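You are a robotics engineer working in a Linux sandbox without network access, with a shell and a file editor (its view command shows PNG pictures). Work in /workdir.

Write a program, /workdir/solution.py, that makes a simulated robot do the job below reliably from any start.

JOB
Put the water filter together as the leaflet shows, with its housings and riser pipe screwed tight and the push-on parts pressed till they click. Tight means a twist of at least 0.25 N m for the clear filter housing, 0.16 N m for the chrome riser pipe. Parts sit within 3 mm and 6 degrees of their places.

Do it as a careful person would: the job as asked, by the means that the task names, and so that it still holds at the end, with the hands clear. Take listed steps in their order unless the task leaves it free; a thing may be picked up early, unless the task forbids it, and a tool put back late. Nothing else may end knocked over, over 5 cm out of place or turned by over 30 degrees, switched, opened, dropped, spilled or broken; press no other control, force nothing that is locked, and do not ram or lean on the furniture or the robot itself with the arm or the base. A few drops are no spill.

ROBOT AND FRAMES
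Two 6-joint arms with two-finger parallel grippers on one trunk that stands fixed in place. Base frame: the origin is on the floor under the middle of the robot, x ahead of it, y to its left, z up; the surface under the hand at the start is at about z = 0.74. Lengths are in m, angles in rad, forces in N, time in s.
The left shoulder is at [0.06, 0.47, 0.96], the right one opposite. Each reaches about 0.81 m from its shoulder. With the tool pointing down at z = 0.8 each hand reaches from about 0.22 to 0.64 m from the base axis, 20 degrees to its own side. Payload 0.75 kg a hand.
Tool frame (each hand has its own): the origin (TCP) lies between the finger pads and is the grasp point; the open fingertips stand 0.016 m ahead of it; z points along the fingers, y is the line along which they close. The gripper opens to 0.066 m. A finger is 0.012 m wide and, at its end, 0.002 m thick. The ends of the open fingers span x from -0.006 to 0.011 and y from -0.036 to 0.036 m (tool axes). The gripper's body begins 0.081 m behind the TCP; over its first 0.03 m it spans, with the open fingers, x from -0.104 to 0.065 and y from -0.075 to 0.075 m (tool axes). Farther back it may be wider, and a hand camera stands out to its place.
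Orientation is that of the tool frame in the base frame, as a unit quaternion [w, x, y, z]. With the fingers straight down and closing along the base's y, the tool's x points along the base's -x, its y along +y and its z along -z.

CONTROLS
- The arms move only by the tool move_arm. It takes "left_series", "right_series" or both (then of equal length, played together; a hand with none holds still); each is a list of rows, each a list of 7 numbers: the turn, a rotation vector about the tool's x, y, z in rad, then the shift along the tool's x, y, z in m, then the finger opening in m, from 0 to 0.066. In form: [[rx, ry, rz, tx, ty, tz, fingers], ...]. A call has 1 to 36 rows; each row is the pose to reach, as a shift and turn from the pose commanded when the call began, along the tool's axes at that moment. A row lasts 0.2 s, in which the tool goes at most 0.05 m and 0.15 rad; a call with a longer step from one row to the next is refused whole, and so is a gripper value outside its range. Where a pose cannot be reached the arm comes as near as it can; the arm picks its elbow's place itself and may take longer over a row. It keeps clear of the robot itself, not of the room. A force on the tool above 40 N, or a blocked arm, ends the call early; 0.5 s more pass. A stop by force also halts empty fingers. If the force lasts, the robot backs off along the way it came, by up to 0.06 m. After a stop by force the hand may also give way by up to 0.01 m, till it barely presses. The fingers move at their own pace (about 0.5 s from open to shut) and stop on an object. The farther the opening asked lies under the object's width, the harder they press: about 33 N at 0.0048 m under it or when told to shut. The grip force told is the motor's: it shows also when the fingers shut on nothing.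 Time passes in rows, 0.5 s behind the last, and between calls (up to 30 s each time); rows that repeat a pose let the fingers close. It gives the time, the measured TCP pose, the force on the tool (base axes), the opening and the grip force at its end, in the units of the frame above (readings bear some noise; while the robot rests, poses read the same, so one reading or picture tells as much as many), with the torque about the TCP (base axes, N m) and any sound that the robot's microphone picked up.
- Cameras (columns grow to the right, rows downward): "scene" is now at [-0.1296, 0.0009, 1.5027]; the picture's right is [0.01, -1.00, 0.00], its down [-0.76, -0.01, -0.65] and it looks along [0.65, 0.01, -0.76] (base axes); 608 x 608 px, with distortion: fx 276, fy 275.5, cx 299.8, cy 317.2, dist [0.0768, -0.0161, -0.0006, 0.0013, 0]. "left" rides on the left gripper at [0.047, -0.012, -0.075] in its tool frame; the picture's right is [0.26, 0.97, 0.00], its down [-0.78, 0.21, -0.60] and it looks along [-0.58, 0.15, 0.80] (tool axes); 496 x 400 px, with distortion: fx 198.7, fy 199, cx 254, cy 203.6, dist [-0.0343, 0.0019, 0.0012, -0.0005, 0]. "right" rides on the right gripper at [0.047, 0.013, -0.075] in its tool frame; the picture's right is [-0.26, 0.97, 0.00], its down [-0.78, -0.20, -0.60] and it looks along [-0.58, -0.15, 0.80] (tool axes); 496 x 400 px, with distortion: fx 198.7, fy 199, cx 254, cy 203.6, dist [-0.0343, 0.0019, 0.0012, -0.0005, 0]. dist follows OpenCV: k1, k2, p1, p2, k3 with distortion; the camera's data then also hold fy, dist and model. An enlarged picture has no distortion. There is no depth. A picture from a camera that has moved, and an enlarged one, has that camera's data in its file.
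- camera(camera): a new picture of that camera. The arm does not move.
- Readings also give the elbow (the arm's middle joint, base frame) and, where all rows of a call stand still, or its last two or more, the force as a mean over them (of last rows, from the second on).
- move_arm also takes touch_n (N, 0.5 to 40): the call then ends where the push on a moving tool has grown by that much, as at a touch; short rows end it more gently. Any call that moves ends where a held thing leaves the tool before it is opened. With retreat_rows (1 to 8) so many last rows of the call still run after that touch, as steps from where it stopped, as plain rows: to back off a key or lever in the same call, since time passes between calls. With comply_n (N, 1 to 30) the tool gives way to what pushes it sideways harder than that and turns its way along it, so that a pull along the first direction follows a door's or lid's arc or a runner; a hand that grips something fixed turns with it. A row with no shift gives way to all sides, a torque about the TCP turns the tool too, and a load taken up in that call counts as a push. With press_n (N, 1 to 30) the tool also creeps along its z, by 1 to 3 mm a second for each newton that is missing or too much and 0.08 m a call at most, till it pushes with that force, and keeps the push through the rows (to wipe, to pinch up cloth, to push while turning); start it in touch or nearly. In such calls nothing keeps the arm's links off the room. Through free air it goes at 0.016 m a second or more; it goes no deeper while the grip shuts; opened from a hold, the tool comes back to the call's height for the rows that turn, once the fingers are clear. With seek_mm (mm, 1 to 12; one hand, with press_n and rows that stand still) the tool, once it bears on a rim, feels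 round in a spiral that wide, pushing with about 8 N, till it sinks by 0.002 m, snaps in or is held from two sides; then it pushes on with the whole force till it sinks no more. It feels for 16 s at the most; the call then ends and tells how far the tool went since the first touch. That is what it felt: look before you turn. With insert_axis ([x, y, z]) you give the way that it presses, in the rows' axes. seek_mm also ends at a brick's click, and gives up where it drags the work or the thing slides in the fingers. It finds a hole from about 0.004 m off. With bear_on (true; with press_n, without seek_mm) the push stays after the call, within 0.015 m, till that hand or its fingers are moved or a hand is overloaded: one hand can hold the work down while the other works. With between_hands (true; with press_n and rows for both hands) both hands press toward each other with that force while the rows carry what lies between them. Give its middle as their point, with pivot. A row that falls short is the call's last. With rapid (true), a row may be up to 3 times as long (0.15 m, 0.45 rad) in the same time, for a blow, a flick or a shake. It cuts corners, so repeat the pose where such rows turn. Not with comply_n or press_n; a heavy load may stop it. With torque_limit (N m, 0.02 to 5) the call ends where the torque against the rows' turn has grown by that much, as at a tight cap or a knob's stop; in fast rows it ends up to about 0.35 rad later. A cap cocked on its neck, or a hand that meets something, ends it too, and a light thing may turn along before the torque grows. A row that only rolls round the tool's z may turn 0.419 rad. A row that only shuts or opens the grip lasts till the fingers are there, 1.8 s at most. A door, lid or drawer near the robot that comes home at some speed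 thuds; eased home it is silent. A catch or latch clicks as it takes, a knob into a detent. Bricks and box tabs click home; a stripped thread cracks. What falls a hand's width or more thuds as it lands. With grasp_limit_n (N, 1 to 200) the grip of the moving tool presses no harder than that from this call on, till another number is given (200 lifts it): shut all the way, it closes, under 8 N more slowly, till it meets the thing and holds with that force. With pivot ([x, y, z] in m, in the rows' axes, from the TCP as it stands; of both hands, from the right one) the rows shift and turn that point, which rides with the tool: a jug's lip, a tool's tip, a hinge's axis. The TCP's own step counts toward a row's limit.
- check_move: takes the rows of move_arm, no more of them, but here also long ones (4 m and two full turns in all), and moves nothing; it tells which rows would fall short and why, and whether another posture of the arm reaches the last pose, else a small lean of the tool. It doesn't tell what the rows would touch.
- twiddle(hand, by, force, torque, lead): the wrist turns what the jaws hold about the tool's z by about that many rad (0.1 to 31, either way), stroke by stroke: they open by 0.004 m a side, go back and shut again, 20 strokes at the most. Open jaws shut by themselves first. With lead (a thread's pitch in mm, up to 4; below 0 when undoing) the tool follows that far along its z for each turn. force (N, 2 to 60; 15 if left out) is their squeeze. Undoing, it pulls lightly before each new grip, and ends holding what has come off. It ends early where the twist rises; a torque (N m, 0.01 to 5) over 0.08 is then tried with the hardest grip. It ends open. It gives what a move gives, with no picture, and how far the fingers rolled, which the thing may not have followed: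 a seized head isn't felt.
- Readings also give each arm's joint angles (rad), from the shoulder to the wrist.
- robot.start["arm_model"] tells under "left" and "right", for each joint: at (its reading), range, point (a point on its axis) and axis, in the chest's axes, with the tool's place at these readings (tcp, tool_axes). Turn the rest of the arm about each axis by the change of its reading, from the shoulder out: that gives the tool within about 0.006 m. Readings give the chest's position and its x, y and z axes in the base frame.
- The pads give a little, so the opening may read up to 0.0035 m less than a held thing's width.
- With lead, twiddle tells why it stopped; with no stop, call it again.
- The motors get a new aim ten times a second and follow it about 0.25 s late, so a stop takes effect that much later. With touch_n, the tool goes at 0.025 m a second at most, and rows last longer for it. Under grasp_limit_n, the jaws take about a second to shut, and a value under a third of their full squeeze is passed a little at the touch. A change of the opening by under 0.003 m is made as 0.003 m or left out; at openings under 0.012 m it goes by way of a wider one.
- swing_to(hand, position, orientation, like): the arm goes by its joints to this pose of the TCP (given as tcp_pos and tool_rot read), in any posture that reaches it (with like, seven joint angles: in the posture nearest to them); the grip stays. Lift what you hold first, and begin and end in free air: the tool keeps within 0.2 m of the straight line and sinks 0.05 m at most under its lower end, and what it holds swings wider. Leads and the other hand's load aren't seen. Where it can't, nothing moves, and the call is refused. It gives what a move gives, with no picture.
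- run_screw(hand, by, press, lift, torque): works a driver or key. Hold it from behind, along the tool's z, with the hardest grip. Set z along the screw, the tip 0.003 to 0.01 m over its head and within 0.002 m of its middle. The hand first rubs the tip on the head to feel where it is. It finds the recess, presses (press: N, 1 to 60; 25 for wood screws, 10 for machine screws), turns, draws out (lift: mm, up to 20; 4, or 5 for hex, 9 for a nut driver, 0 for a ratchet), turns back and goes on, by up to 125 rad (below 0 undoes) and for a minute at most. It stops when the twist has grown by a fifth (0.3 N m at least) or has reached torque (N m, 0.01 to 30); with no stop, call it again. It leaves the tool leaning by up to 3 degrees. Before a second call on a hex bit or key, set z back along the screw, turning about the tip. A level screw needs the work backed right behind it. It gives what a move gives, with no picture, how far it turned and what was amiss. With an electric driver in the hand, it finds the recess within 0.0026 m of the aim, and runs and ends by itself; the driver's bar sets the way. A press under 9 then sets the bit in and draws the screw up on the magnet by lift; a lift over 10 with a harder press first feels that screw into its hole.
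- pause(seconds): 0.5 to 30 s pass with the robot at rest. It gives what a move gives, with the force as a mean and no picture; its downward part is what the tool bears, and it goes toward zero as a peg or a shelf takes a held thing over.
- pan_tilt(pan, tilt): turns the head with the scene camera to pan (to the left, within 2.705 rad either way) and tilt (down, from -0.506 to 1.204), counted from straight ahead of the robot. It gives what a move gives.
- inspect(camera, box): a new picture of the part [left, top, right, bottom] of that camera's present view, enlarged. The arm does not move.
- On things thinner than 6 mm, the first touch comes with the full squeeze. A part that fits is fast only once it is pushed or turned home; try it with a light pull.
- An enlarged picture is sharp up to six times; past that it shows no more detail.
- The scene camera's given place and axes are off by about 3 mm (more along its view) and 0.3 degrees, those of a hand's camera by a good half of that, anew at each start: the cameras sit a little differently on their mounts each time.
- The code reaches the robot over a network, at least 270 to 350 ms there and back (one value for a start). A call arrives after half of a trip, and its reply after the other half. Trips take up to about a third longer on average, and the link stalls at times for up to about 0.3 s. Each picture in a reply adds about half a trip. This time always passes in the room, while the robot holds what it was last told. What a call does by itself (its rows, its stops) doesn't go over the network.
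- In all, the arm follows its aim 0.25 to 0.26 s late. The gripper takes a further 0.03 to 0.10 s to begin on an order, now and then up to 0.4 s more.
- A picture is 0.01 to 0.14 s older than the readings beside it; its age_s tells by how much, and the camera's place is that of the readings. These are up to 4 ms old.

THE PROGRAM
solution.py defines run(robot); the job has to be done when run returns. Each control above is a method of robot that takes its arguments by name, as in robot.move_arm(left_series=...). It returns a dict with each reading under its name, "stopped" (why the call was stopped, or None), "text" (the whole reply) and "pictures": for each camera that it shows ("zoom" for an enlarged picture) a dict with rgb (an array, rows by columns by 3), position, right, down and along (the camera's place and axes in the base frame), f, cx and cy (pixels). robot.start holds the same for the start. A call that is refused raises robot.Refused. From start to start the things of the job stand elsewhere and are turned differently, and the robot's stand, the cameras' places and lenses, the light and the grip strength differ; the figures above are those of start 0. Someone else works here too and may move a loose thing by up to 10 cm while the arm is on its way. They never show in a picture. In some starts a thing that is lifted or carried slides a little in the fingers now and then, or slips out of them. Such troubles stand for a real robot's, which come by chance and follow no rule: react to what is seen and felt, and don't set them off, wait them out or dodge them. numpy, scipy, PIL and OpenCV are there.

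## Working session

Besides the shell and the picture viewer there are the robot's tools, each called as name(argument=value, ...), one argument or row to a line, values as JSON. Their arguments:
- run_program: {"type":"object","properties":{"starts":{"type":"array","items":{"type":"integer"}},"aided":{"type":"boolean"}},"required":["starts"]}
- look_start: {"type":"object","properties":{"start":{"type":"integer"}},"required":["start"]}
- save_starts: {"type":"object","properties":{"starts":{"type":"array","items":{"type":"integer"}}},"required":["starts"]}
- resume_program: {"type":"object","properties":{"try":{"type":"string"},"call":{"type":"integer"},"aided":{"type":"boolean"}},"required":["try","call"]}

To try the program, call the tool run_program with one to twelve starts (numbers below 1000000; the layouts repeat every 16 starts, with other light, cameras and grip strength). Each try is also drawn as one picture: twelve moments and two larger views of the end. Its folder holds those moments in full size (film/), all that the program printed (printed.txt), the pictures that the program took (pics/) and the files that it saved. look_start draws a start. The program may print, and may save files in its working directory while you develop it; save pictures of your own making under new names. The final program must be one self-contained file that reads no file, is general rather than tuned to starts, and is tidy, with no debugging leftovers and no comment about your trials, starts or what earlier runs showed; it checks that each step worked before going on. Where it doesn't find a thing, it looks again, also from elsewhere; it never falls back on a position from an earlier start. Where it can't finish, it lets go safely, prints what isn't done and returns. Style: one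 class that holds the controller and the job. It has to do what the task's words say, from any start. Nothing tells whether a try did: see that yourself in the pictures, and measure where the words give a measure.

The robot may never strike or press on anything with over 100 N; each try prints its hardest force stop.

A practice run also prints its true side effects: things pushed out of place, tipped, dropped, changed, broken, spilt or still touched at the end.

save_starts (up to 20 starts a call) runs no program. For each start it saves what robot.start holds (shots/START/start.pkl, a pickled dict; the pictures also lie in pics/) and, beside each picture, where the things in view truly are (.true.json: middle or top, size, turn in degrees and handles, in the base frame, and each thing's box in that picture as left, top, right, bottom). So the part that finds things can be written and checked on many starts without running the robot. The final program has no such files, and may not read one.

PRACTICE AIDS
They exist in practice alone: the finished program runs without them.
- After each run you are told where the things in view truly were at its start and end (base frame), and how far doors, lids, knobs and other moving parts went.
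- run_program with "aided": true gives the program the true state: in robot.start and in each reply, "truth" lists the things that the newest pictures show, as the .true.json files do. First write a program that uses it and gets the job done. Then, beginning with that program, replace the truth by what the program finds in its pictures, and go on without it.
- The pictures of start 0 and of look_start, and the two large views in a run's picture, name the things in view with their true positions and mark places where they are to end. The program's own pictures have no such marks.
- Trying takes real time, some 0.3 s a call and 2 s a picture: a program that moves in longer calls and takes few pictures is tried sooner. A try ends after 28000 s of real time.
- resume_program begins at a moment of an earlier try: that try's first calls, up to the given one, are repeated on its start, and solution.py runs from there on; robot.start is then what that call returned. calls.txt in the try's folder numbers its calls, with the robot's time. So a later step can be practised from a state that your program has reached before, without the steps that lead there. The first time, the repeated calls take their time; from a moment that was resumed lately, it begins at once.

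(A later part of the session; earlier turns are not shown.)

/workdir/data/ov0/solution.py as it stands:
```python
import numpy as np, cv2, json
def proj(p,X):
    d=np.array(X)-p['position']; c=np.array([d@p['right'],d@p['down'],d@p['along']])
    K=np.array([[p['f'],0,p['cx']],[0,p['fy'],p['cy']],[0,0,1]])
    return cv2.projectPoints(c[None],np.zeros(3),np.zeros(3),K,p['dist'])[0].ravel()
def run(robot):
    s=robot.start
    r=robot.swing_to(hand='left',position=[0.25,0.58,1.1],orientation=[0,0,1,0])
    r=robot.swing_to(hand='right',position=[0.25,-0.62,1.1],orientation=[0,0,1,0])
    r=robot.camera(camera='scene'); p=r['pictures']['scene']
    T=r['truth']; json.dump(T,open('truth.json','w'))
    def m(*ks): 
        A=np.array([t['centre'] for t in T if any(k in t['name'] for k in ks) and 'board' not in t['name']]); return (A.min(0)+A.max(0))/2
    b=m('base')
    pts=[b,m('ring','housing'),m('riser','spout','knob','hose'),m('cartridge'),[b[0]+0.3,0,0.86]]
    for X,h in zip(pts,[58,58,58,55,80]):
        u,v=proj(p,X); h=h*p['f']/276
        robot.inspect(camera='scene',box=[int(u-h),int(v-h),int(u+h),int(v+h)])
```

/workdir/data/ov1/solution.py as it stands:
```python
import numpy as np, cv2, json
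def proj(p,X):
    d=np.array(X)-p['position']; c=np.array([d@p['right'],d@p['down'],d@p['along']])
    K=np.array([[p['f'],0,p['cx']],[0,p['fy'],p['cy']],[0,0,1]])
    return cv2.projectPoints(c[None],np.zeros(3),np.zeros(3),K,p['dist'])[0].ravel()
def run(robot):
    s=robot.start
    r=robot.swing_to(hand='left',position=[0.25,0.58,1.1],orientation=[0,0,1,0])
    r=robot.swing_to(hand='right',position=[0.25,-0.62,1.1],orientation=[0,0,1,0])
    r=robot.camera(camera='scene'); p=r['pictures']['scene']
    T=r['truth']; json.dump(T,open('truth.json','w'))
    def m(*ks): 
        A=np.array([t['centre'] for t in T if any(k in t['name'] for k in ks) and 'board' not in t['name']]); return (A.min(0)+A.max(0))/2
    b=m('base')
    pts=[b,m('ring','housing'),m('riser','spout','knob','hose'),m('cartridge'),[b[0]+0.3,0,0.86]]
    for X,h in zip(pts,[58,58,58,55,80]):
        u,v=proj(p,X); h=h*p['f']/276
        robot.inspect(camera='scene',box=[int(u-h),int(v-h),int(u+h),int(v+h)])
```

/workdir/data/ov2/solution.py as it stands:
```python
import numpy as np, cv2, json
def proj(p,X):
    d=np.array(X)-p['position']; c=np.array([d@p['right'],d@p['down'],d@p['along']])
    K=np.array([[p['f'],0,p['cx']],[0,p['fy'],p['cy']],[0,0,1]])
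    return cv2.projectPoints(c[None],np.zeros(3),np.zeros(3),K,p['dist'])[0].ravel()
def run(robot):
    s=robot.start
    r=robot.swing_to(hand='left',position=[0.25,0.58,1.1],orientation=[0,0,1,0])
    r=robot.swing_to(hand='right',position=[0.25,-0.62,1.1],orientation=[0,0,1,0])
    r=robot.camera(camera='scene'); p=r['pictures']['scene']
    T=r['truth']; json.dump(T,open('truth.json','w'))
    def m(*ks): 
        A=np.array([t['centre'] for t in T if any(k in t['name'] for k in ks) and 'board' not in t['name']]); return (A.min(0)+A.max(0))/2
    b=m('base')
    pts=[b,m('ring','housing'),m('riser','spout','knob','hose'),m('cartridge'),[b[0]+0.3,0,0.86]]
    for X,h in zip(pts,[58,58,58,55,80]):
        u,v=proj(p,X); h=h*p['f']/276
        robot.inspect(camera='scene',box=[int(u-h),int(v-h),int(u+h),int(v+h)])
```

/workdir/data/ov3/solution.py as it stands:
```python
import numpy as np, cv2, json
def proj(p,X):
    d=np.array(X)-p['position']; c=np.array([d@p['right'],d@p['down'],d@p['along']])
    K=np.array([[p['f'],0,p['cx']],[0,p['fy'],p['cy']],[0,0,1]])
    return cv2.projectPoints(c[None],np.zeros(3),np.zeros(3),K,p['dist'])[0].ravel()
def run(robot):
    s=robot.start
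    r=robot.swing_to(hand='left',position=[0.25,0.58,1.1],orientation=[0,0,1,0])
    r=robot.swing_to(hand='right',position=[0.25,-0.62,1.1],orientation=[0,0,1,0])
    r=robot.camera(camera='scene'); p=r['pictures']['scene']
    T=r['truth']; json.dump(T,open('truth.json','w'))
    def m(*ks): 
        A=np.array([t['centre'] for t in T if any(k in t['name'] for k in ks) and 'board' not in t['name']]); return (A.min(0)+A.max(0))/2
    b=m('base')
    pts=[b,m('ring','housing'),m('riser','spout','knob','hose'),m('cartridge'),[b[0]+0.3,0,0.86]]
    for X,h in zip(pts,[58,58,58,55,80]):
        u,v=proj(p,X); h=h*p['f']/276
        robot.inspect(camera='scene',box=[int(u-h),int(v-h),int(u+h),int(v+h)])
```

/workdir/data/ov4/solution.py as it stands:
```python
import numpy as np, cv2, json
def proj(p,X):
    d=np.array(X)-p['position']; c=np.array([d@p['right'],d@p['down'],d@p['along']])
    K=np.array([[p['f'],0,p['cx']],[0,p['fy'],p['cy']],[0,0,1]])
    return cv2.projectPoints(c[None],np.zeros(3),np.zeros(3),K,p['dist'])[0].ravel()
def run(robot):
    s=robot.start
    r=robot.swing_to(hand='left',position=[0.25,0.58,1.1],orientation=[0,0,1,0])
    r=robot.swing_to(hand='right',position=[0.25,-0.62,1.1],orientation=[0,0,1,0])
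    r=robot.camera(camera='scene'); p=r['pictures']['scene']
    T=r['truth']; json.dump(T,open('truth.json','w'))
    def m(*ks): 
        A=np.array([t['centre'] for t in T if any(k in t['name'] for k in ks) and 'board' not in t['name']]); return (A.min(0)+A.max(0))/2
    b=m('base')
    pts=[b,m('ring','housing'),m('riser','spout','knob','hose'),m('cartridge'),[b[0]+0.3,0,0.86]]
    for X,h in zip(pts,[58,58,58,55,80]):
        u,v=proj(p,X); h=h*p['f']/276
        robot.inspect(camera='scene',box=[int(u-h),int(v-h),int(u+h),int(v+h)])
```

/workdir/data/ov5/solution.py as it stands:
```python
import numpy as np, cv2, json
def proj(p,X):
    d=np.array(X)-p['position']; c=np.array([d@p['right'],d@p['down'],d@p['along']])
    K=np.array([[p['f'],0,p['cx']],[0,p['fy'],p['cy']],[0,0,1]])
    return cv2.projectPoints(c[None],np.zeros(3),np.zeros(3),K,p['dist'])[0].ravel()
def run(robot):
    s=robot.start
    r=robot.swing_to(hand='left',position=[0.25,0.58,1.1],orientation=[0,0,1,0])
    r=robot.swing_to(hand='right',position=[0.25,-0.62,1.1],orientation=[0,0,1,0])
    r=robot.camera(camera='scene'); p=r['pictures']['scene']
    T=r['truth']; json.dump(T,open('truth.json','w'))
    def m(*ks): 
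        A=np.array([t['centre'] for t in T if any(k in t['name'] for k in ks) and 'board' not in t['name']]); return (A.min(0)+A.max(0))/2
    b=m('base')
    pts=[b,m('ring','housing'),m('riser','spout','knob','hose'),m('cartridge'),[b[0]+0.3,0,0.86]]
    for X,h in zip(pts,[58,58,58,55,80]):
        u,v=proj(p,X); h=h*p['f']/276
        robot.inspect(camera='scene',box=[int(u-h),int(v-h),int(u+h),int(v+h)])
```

View /workdir/tmp/a.png

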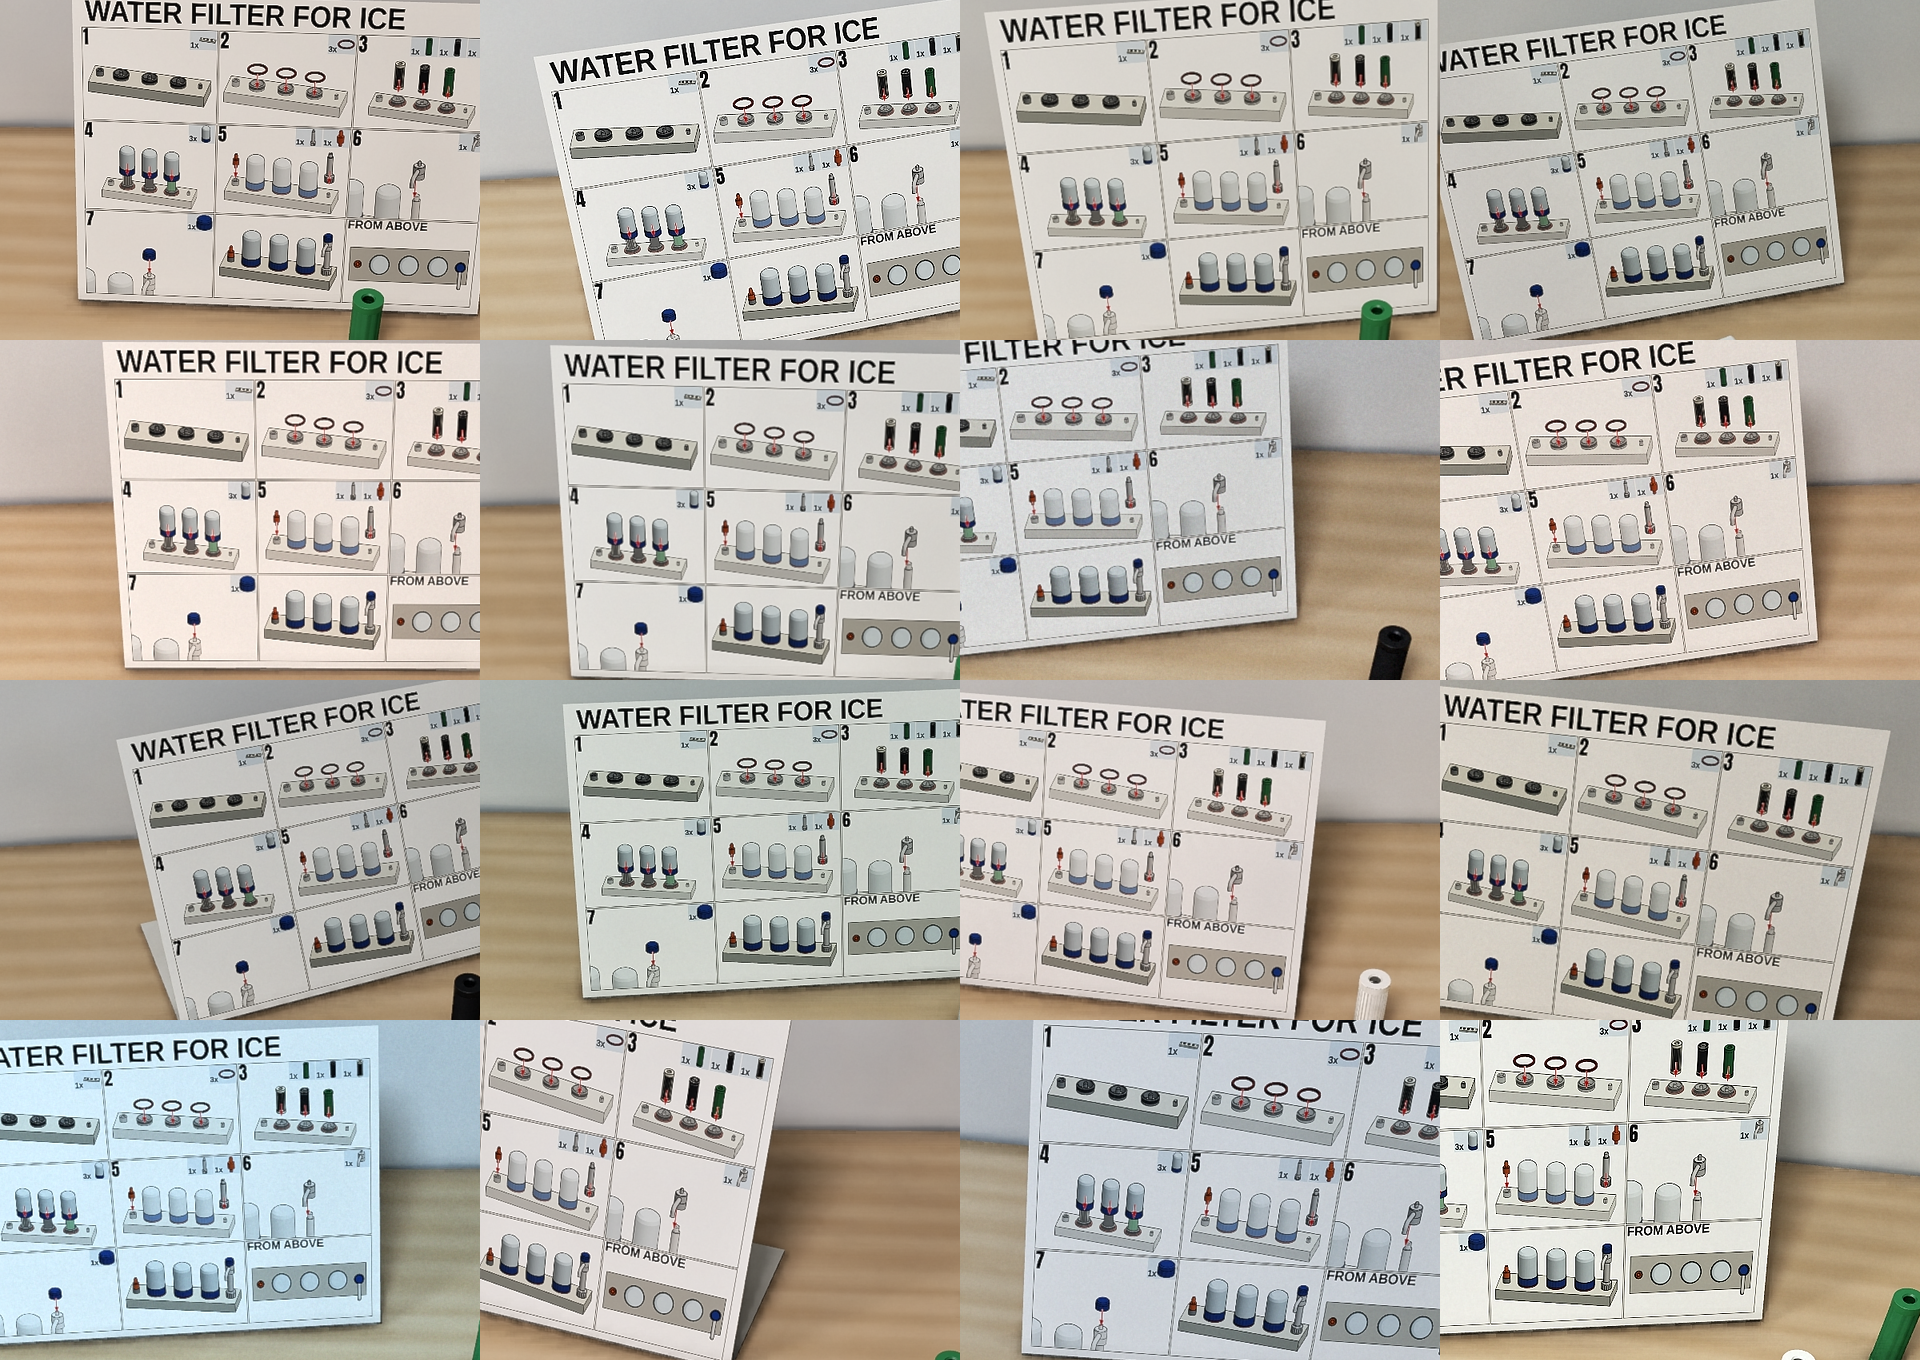

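View /workdir/tmp/b.png

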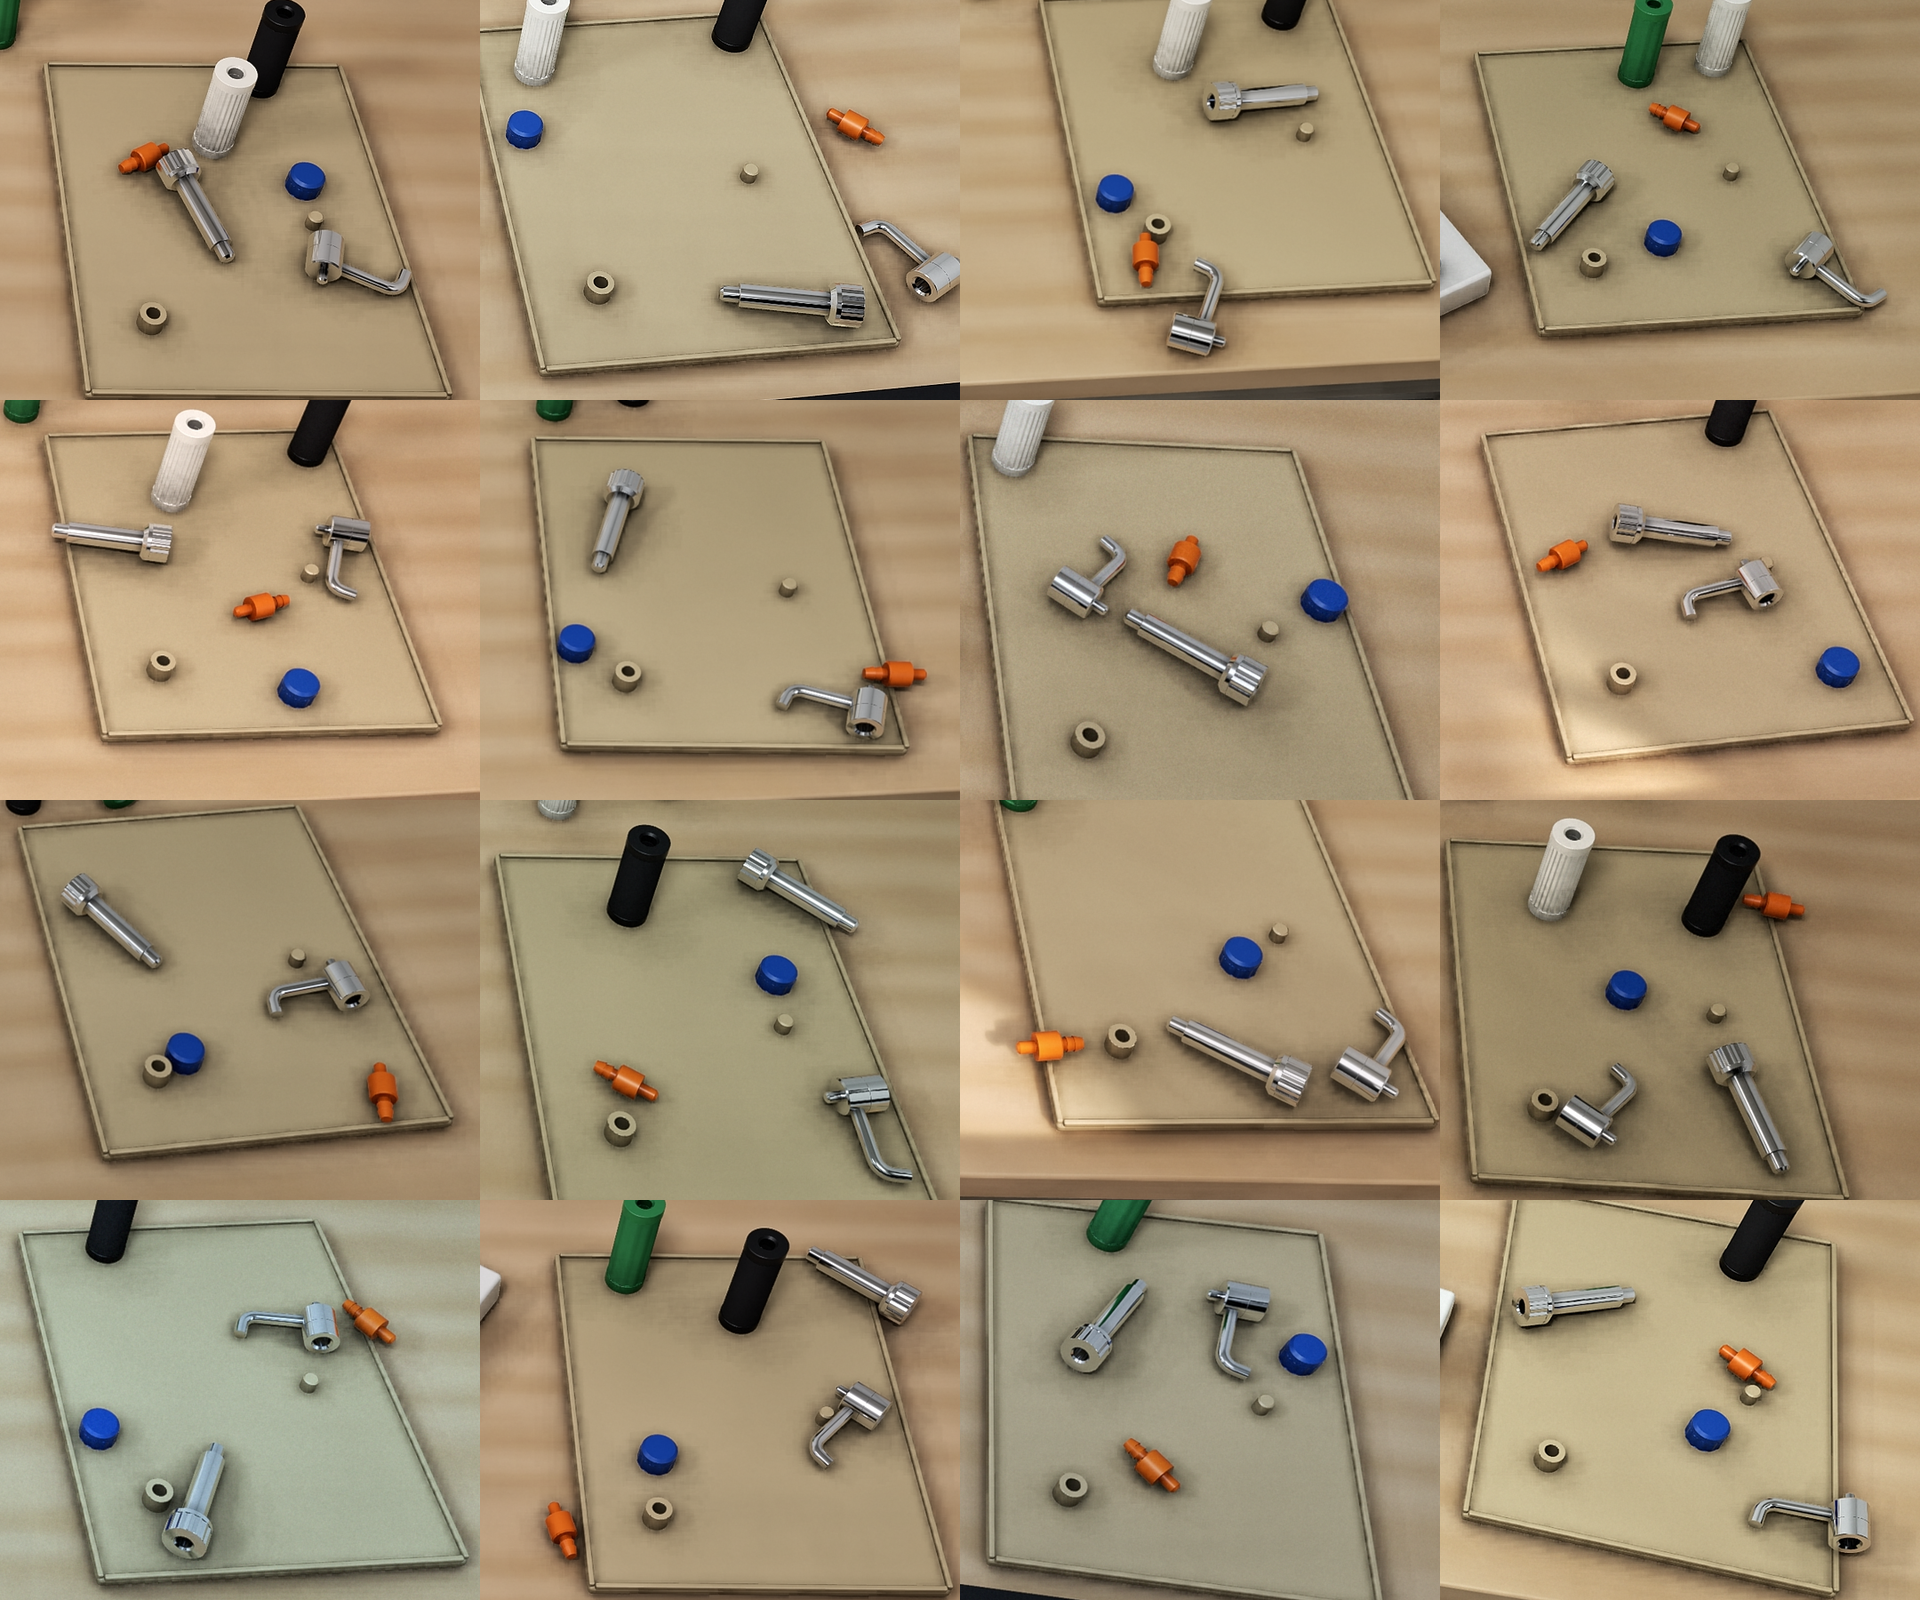

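```bash
cd /workdir; python3 -c "
from PIL import Image
import glob
Z=lambda i:sorted(glob.glob(f'data/ov{i}/pics/*_zoom.png'))
W=Image.new('RGB',(4*400,3*330))
for k,i in enumerate([0,2,3,5,8,10,11,12,13,14,15]):
    im=Image.open(Z(i)[1]).crop((24,60,584,522)).resize((400,330),Image.LANCZOS)
    W.paste(im,((k%4)*400,(k//4)*330))
W.paste(Image.open(Z(8)[3]).crop((104,139,504,469)),(1200,660))
W.save('tmp/a.png')
"
```

```text
(no output)
```

View /workdir/tmp/a.png

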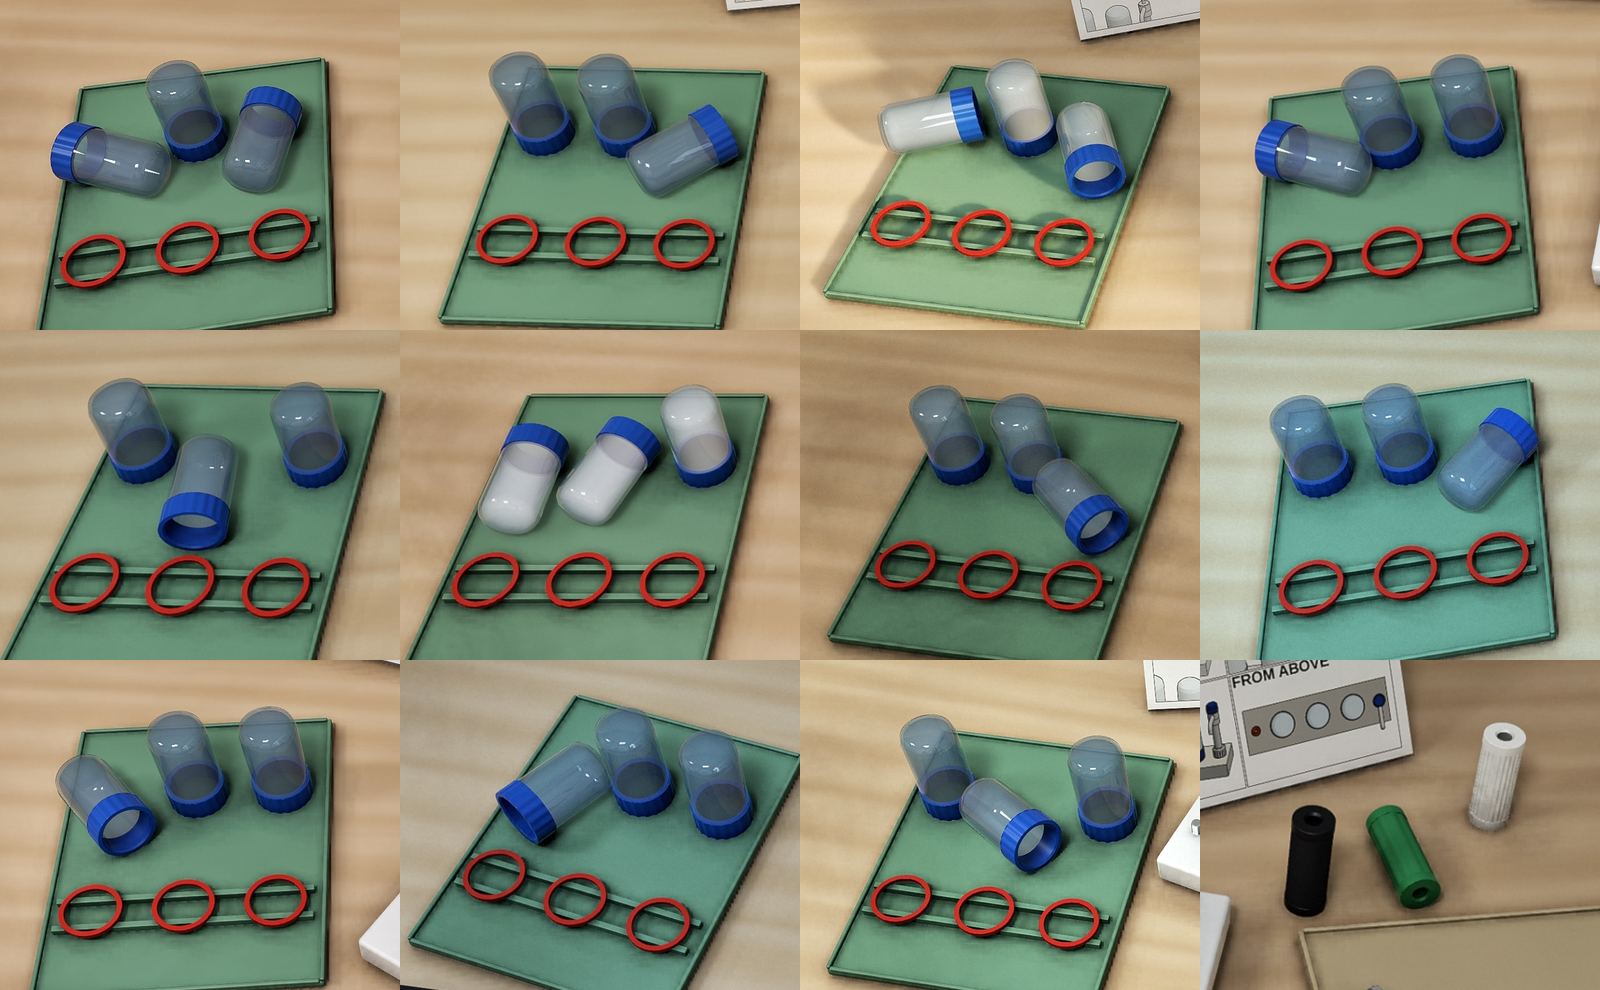

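```bash
cd /workdir; mkdir -p src; cat > src/kin.py <<'EOF'
import numpy as np, cv2
from scipy.spatial.transform import Rotation as Rot
def rx(a): c,s=np.cos(a),np.sin(a); return np.array([[1,0,0],[0,c,-s],[0,s,c]])
def ry(a): c,s=np.cos(a),np.sin(a); return np.array([[c,0,s],[0,1,0],[-s,0,c]])
def rz(a): c,s=np.cos(a),np.sin(a); return np.array([[c,-s,0],[s,c,0],[0,0,1]])
def pose(R,p):
    T=np.eye(4); T[:3,:3]=R; T[:3,3]=p; return T
def inv(T): return pose(T[:3,:3].T,-T[:3,:3].T@T[:3,3])
def quat(R): x,y,z,w=Rot.from_matrix(R).as_quat(); return [w,x,y,z]
def qmat(q): return Rot.from_quat([q[1],q[2],q[3],q[0]]).as_matrix()
def rvec(R): return Rot.from_matrix(R).as_rotvec()
def rmat(v): return Rot.from_rotvec(v).as_matrix()
SG={'left':-1,'right':1}
SH={'left':np.array([0.06,0.47,0.96]),'right':np.array([0.06,-0.47,0.96])}
TOOL=np.array([[0,0,1],[0,1,0],[-1,0,0.]])
LIM=np.array([[-3.054,3.054],[-1.815,1.222],[0.035,3.107],[-3.054,3.054],[-1.833,2.199],[-3.054,3.054]])
def fk(h,q):
    s=SG[h]; R=rz(s*q[0])@ry(q[1]); p=SH[h]+R@[0.06,0,0.3]
    R=R@ry(q[2]-np.pi/2); p=p+R@[0.3,0,0]
    R=R@rx(s*q[3])@ry(q[4])@rx(s*q[5]); p=p+R@[0.2,0,0]
    return pose(R@TOOL,p)
def ik(h,T):
    s=SG[h]; w=T[:3,3]-0.2*T[:3,2]-SH[h]; hd=np.arctan2(w[1],w[0]); r=np.hypot(w[0],w[1]); d=np.linalg.norm(w)
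    a=np.hypot(0.06,0.3); off=np.arctan2(0.06,0.3)
    if d>a+0.3-1e-4: return []
    A=np.arccos((a*a+d*d-0.09)/(2*a*d)); B=np.arccos((a*a+0.09-d*d)/(2*a*0.3))
    q2=np.arctan2(r,w[2])-A-off; q3=np.pi-B+off
    M=(rz(hd)@ry(q2+q3-np.pi/2)).T@T[:3,:3]@TOOL.T
    out=[]
    for k in (1,-1):
        q5=k*np.arccos(np.clip(M[0,0],-1,1)); q4=np.arctan2(k*M[1,0],-k*M[2,0]); q6=np.arctan2(k*M[0,1],k*M[0,2])
        q=np.array([s*hd,q2,q3,s*q4,q5,s*q6])
        if np.all(q>LIM[:,0]) and np.all(q<LIM[:,1]): out.append(q)
    return out
def tool(heading,tilt,roll=0):
    "tool z leans by tilt from straight down toward heading; roll 0 = camera on the under/near side"
    return rz(heading)@ry(np.pi/2-tilt)@TOOL@rz(roll)
def q6(j): return np.array([j[0],j[1],j[3],j[4],j[5],j[6]])
def q7(q): return [float(v) for v in (q[0],q[1],0,q[2],q[3],q[4],q[5])]
EOF
python3 -c "
import sys; sys.path.insert(0,'src')
from kin import *
import pickle
np.set_printoptions(precision=4,suppress=True)
for i in (0,5):
  d=pickle.load(open(f'shots/{i}/start.pkl','rb'))
  for h in SG:
    m=d['arm_model'][h]; q=q6(m['at']); T=fk(h,q); print(T[:3,3]-[0,0,.96]-m['tcp'],np.abs(T[:3,:3].T-m['tool_axes']).max(), ik(h,T)[0]-q)
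"
cat > src/exp1.py <<'EOF'
import pickle,time
def run(robot):
    log=[]
    def rec(tag,r,T=None):
        log.append((tag,{k:v for k,v in r.items()},T))
    robot.swing_to(hand='right',position=[0.25,-0.62,1.1],orientation=[0,0,1,0])
    B=np.array([0.436,0.074,0.775])
    h='left'; first=True
    for (dx,dy,z,hd,tilt,roll) in [(-0.05,0.05,0.90,-46,0,0),(-0.05,0.05,0.87,-46,0,90),(-0.05,0.05,0.87,-46,0,-90),(0,0,0.87,-46,0,170),(0,0,0.85,-46,25,0),(0,0,0.85,-46,45,0),(0,0,0.87,-46,45,170),(0,0,0.85,-90,45,0),(0,0,0.85,0,45,0),(-0.1,0.15,0.9,-46,0,0),(0.03,-0.03,0.86,-46,30,0),(-0.05,0.05,0.90,-46,0,0)]:
        T=pose(tool(np.radians(hd),np.radians(tilt),np.radians(roll)),[B[0]+dx,B[1]+dy,z])
        q=ik(h,T)
        if not q: print('no ik',dx,dy,z,hd,tilt,roll); continue
        U=T.copy(); U[2,3]+=0.06
        t0=time.time()
        r=robot.swing_to(hand=h,position=list(U[:3,3]),orientation=quat(U[:3,:3]),like=q7(q[0]))
        rec('swing',r,U)
        d=(inv(U)@T)[:3,3]
        t1=time.time()
        r=robot.move_arm(left_series=[[0,0,0,*(d*k/3),0.066] for k in (1,2,3)])
        if first: print(r['text'],r.keys(),r['pictures'].keys()); first=False
        rec('move',r,T); t2=time.time()
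        r=robot.camera(camera=h); rec('cam',r,T); t3=time.time()
        r=robot.inspect(camera=h,box=[60,0,436,300]); rec('zoom',r,T); t4=time.time()
        print(t1-t0,t2-t1,t3-t2,t4-t3)
    r=robot.inspect(camera='scene',box=[160,210,320,370]); rec('scene',r)
    pickle.dump(log,open('log.pkl','wb'))
EOF
cat src/kin.py src/exp1.py > solution.py
```

```text
[ 0.0003 -0.0003 -0.0003] 0.0009717838269107165 [ 0. -0.  0.  0.  0.  0.]
[ 0.0001  0.0004 -0.0004] 0.0007890049719758013 [ 0. -0.  0. -0.  0.  0.]
[ 0.0001 -0.0003 -0.0004] 0.0009170866934905858 [ 0. -0.  0.  0. -0.  0.]
[ 0.0003 -0.0003 -0.0002] 0.0008147397145423989 [ 0. -0. -0.  0.  0.  0.]
```

run_program(
  starts=[0],
)

```text
start 0: the program ran to its end; ended at 63 s after 50 calls; force stops 0; side effects: none; picture: runs/006_start0/film.png
truly, at the start (base frame, m): white filter base middle [0.436, 0.074, 0.764], turned -168.0 degrees; red seal ring middle [0.362, 0.417, 0.757], turned 101.0 degrees; white sediment cartridge middle [0.511, -0.276, 0.788], turned 48.0 degrees; red seal ring middle [0.377, 0.34, 0.757], turned 101.0 degrees; black carbon cartridge middle [0.573, -0.324, 0.788], turned 89.0 degrees; red seal ring middle [0.391, 0.264, 0.757], turned 101.0 degrees; green mineral cartridge middle [0.632, -0.122, 0.78], turned 44.0 degrees; clear filter housing middle [0.457, 0.421, 0.774], turned -16.0 degrees; clear filter housing middle [0.505, 0.364, 0.793], turned 101.0 degrees; clear filter housing middle [0.481, 0.295, 0.774], turned 90.0 degrees; chrome riser pipe middle [0.441, -0.253, 0.759], turned -98.0 degrees; chrome swivel spout middle [0.387, -0.354, 0.757], turned -108.0 degrees; blue tap knob middle [0.47, -0.336, 0.756], turned 129.0 degrees; orange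 hose connector middle [0.49, -0.22, 0.757], turned 30.0 degrees; green housing board middle [0.446, 0.353, 0.747], turned -79.0 degrees; beige cartridge board middle [0.445, -0.275, 0.751], turned -90.0 degrees
truly, at the end (base frame, m): white filter base middle [0.436, 0.074, 0.764], turned -168.0 degrees; red seal ring middle [0.362, 0.417, 0.757], turned 101.0 degrees; white sediment cartridge middle [0.511, -0.276, 0.788], turned 48.0 degrees; red seal ring middle [0.377, 0.34, 0.757], turned 101.0 degrees; black carbon cartridge middle [0.573, -0.324, 0.788], turned 89.0 degrees; red seal ring middle [0.391, 0.264, 0.757], turned 101.0 degrees; green mineral cartridge middle [0.632, -0.122, 0.78], turned 44.0 degrees; clear filter housing middle [0.457, 0.421, 0.774], turned -16.0 degrees; clear filter housing middle [0.505, 0.364, 0.793], turned 101.0 degrees; clear filter housing middle [0.481, 0.295, 0.774], turned 90.0 degrees; chrome riser pipe middle [0.441, -0.253, 0.759], turned -98.0 degrees; chrome swivel spout middle [0.387, -0.354, 0.757], turned -108.0 degrees; blue tap knob middle [0.47, -0.336, 0.756], turned 129.0 degrees; orange hose connector middle [0.49, -0.22, 0.757], turned 30.0 degrees; green housing board middle [0.446, 0.353, 0.747], turned -79.0 degrees; beige cartridge board middle [0.445, -0.275, 0.751], turned -90.0 degrees
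time_s: 5.8
left_tcp_pos: [0.3853, 0.1246, 0.8972]
left_tool_rot: [-0.005, 0.391, 0.92, 0.002]
left_ft_force: [0.9, -0.8, 4.3]
left_moment: [0.13, 0.19, 0.02]
left_opening: 0.066
left_grip_force: 0.1
left_joint angles: [0.815, 0.49, 0.0, 1.421, 0.0, 1.243, 0.012]
left_elbow: [0.1928, 0.3291, 1.1969]
right_tcp_pos: [0.2512, -0.6198, 1.0956]
right_tool_rot: [-0.008, 0.001, 1.0, 0.005]
right_ft_force: [3.8, -2.4, 2.8]
right_moment: [0.16, 0.08, 0.02]
right_opening: 0.066
right_grip_force: 0.1
right_joint angles: [-0.663, -0.365, 0.0, 1.822, -0.002, 1.703, -0.663]
right_elbow: [0.0188, -0.4378, 1.2612]
left joints allow a turn about the tool's z of: [2.967, -2.967]
chest position: [-0.0, -0.0, 0.96]
chest axes: [[1.0, 0.0, 0.0], [0.0, 1.0, 0.0], [0.0, 0.0, 1.0]]
head pan, tilt: [0.012, 0.866] dict_keys(['stopped', 'text', 'time_s', 'left_tcp_pos', 'left_tool_rot', 'left_ft_force', 'left_moment', 'left_opening', 'left_grip_force', 'left_joint angles', 'left_elbow', 'right_tcp_pos', 'right_tool_rot', 'right_ft_force', 'right_moment', 'right_opening', 'right_grip_force', 'right_joint angles', 'right_elbow', "left joints allow a turn about the tool's z of", 'chest position', 'chest axes', 'head pan, tilt', 'pictures']) dict_keys([])
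1.0610463619232178 0.9405252933502197 1.2896604537963867 0.87872314453125
1.5329773426055908 0.9788634777069092 0.854567289352417 0.7796976566314697
2.5332980155944824 0.8645660877227783 0.8705556392669678 1.1144664287567139
2.721534490585327 0.8378570079803467 1.621462106704712 1.0212347507476807
2.028546094894409 0.8107008934020996 1.2180263996124268 0.7847483158111572
1.0202722549438477 0.8615539073944092 0.7985625267028809 0.7366621494293213
2.0721092224121094 1.247399091720581 0.765026330947876 0.8023090362548828
1.506800651550293 0.9245815277099609 1.2657954692840576 0.8433823585510254
2.2364189624786377 0.8204026222229004 1.2753198146820068 0.8590149879455566
1.7093799114227295 0.9289059638977051 0.9452738761901855 1.0298080444335938
1.1431474685668945 0.812814474105835 0.792088508605957 0.8139729499816895
1.2745599746704102 1.2653861045837402 0.9193096160888672 0.8497500419616699
```

```bash
cd /workdir; cp runs/006_start0/log.pkl data/exp1.pkl; python3 -c "
import sys; sys.path.insert(0,'src')
from kin import *
import pickle
from PIL import Image
np.set_printoptions(precision=1,suppress=True)
L=pickle.load(open('data/exp1.pkl','rb'))
W=Image.new('RGB',(4*496,3*400)); k=0
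for tag,r,T in L:
    if tag=='move':
        print((np.array(r['left_tcp_pos'])-T[:3,3])*1000, np.degrees(rvec(qmat(r['left_tool_rot'])@T[:3,:3].T)), r['left_ft_force'],r['left_moment'])
    if tag=='cam':
        W.paste(Image.fromarray(r['pictures']['left']['rgb']),((k%4)*496,(k//4)*400)); k+=1
W.save('tmp/a.png')
print(L[2][1].keys())
"
```

```text
[-0.7  0.6 -2.8] [ 0.4  0.4 -0.1] [0.9, -0.8, 4.3] [0.13, 0.19, 0.02]
[-1.1  1.  -1.9] [ 0.6  0.5 -0.1] [0.4, -0.8, 3.3] [0.18, 0.13, 0.03]
[-1.4  0.8 -2.1] [ 0.4  0.4 -0.1] [1.2, -0.4, 3.9] [0.15, 0.2, 0.02]
[-1.3  0.5 -2.6] [0.5 0.4 0.1] [0.7, -1.4, 3.2] [0.12, 0.15, 0.04]
[-1.6  1.1 -3.4] [0.6 0.5 0.1] [0.9, -0.8, 3.9] [0.15, 0.23, 0.05]
[-0.5  2.3 -2.8] [ 0.6  0.7 -0. ] [0.7, -2.0, 3.1] [0.13, 0.17, 0.03]
[-2.   1.1 -4.3] [0.4 0.8 0.2] [0.8, -0.4, 3.3] [0.16, 0.17, 0.04]
[-2.   0.1 -2.8] [ 0.3  0.4 -0.3] [1.0, -0.8, 3.8] [0.05, 0.15, -0.26]
[-0.3  2.7 -3.3] [0.3 0.3 0.5] [-0.1, -1.6, 2.4] [0.12, 0.02, 0.24]
[-0.6  0.3 -0.5] [0.3 0.1 0.1] [0.7, -1.8, 4.4] [0.2, 0.11, -0.01]
[-0.9  2.3 -4.4] [ 0.6  0.7 -0. ] [0.9, 0.0, 3.9] [0.13, 0.21, 0.01]
[-0.8  2.3 -1.8] [0.4 0.3 0.1] [2.1, -1.1, 3.6] [0.16, 0.16, 0.02]
dict_keys(['stopped', 'text', 'taken', 'pictures'])
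```

View /workdir/tmp/a.png

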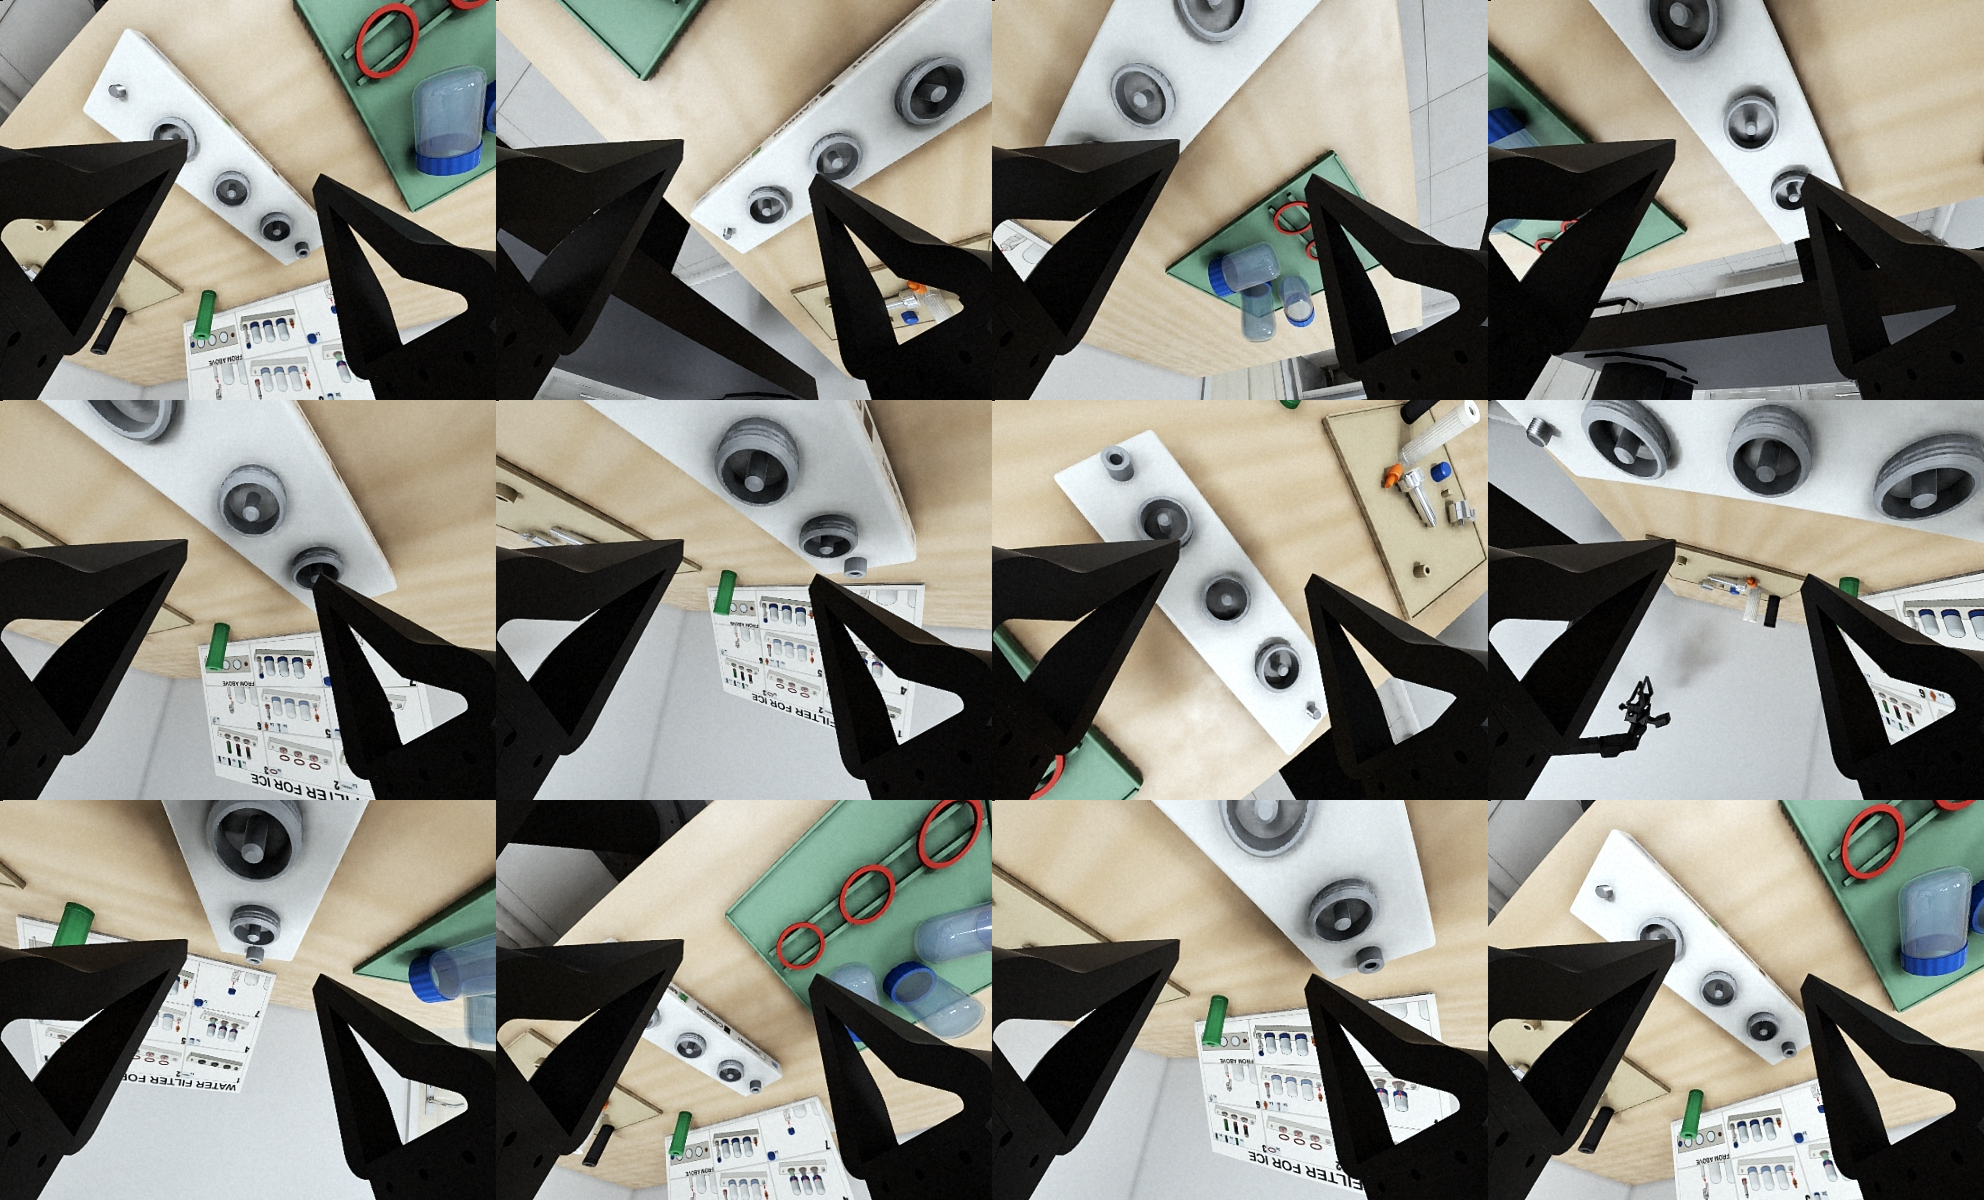

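```bash
cd /workdir; python3 -c "
import pickle
from PIL import Image
L=pickle.load(open('data/exp1.pkl','rb'))
Z=[r['pictures']['zoom'] for t,r,T in L if t=='zoom']
print(Z[0]['rgb'].shape,Z[0]['f'])
W=Image.new('RGB',(1800,800))
W.paste(Image.fromarray(Z[7]['rgb']).crop((0,0,496,165)).resize((1190,396),Image.BICUBIC),(0,0))
W.paste(Image.fromarray(Z[5]['rgb']).crop((150,0,496,250)).resize((560,404),Image.BICUBIC),(0,396))
W.paste(Image.fromarray(Z[6]['rgb']).crop((0,0,346,250)).resize((560,404),Image.BICUBIC),(600,396))
W.paste(Image.fromarray(L[-1][1]['pictures']['zoom']['rgb']),(1192,0))
W.save('tmp/a.png')
"
```

```text
(394, 496, 3) 243.8
```

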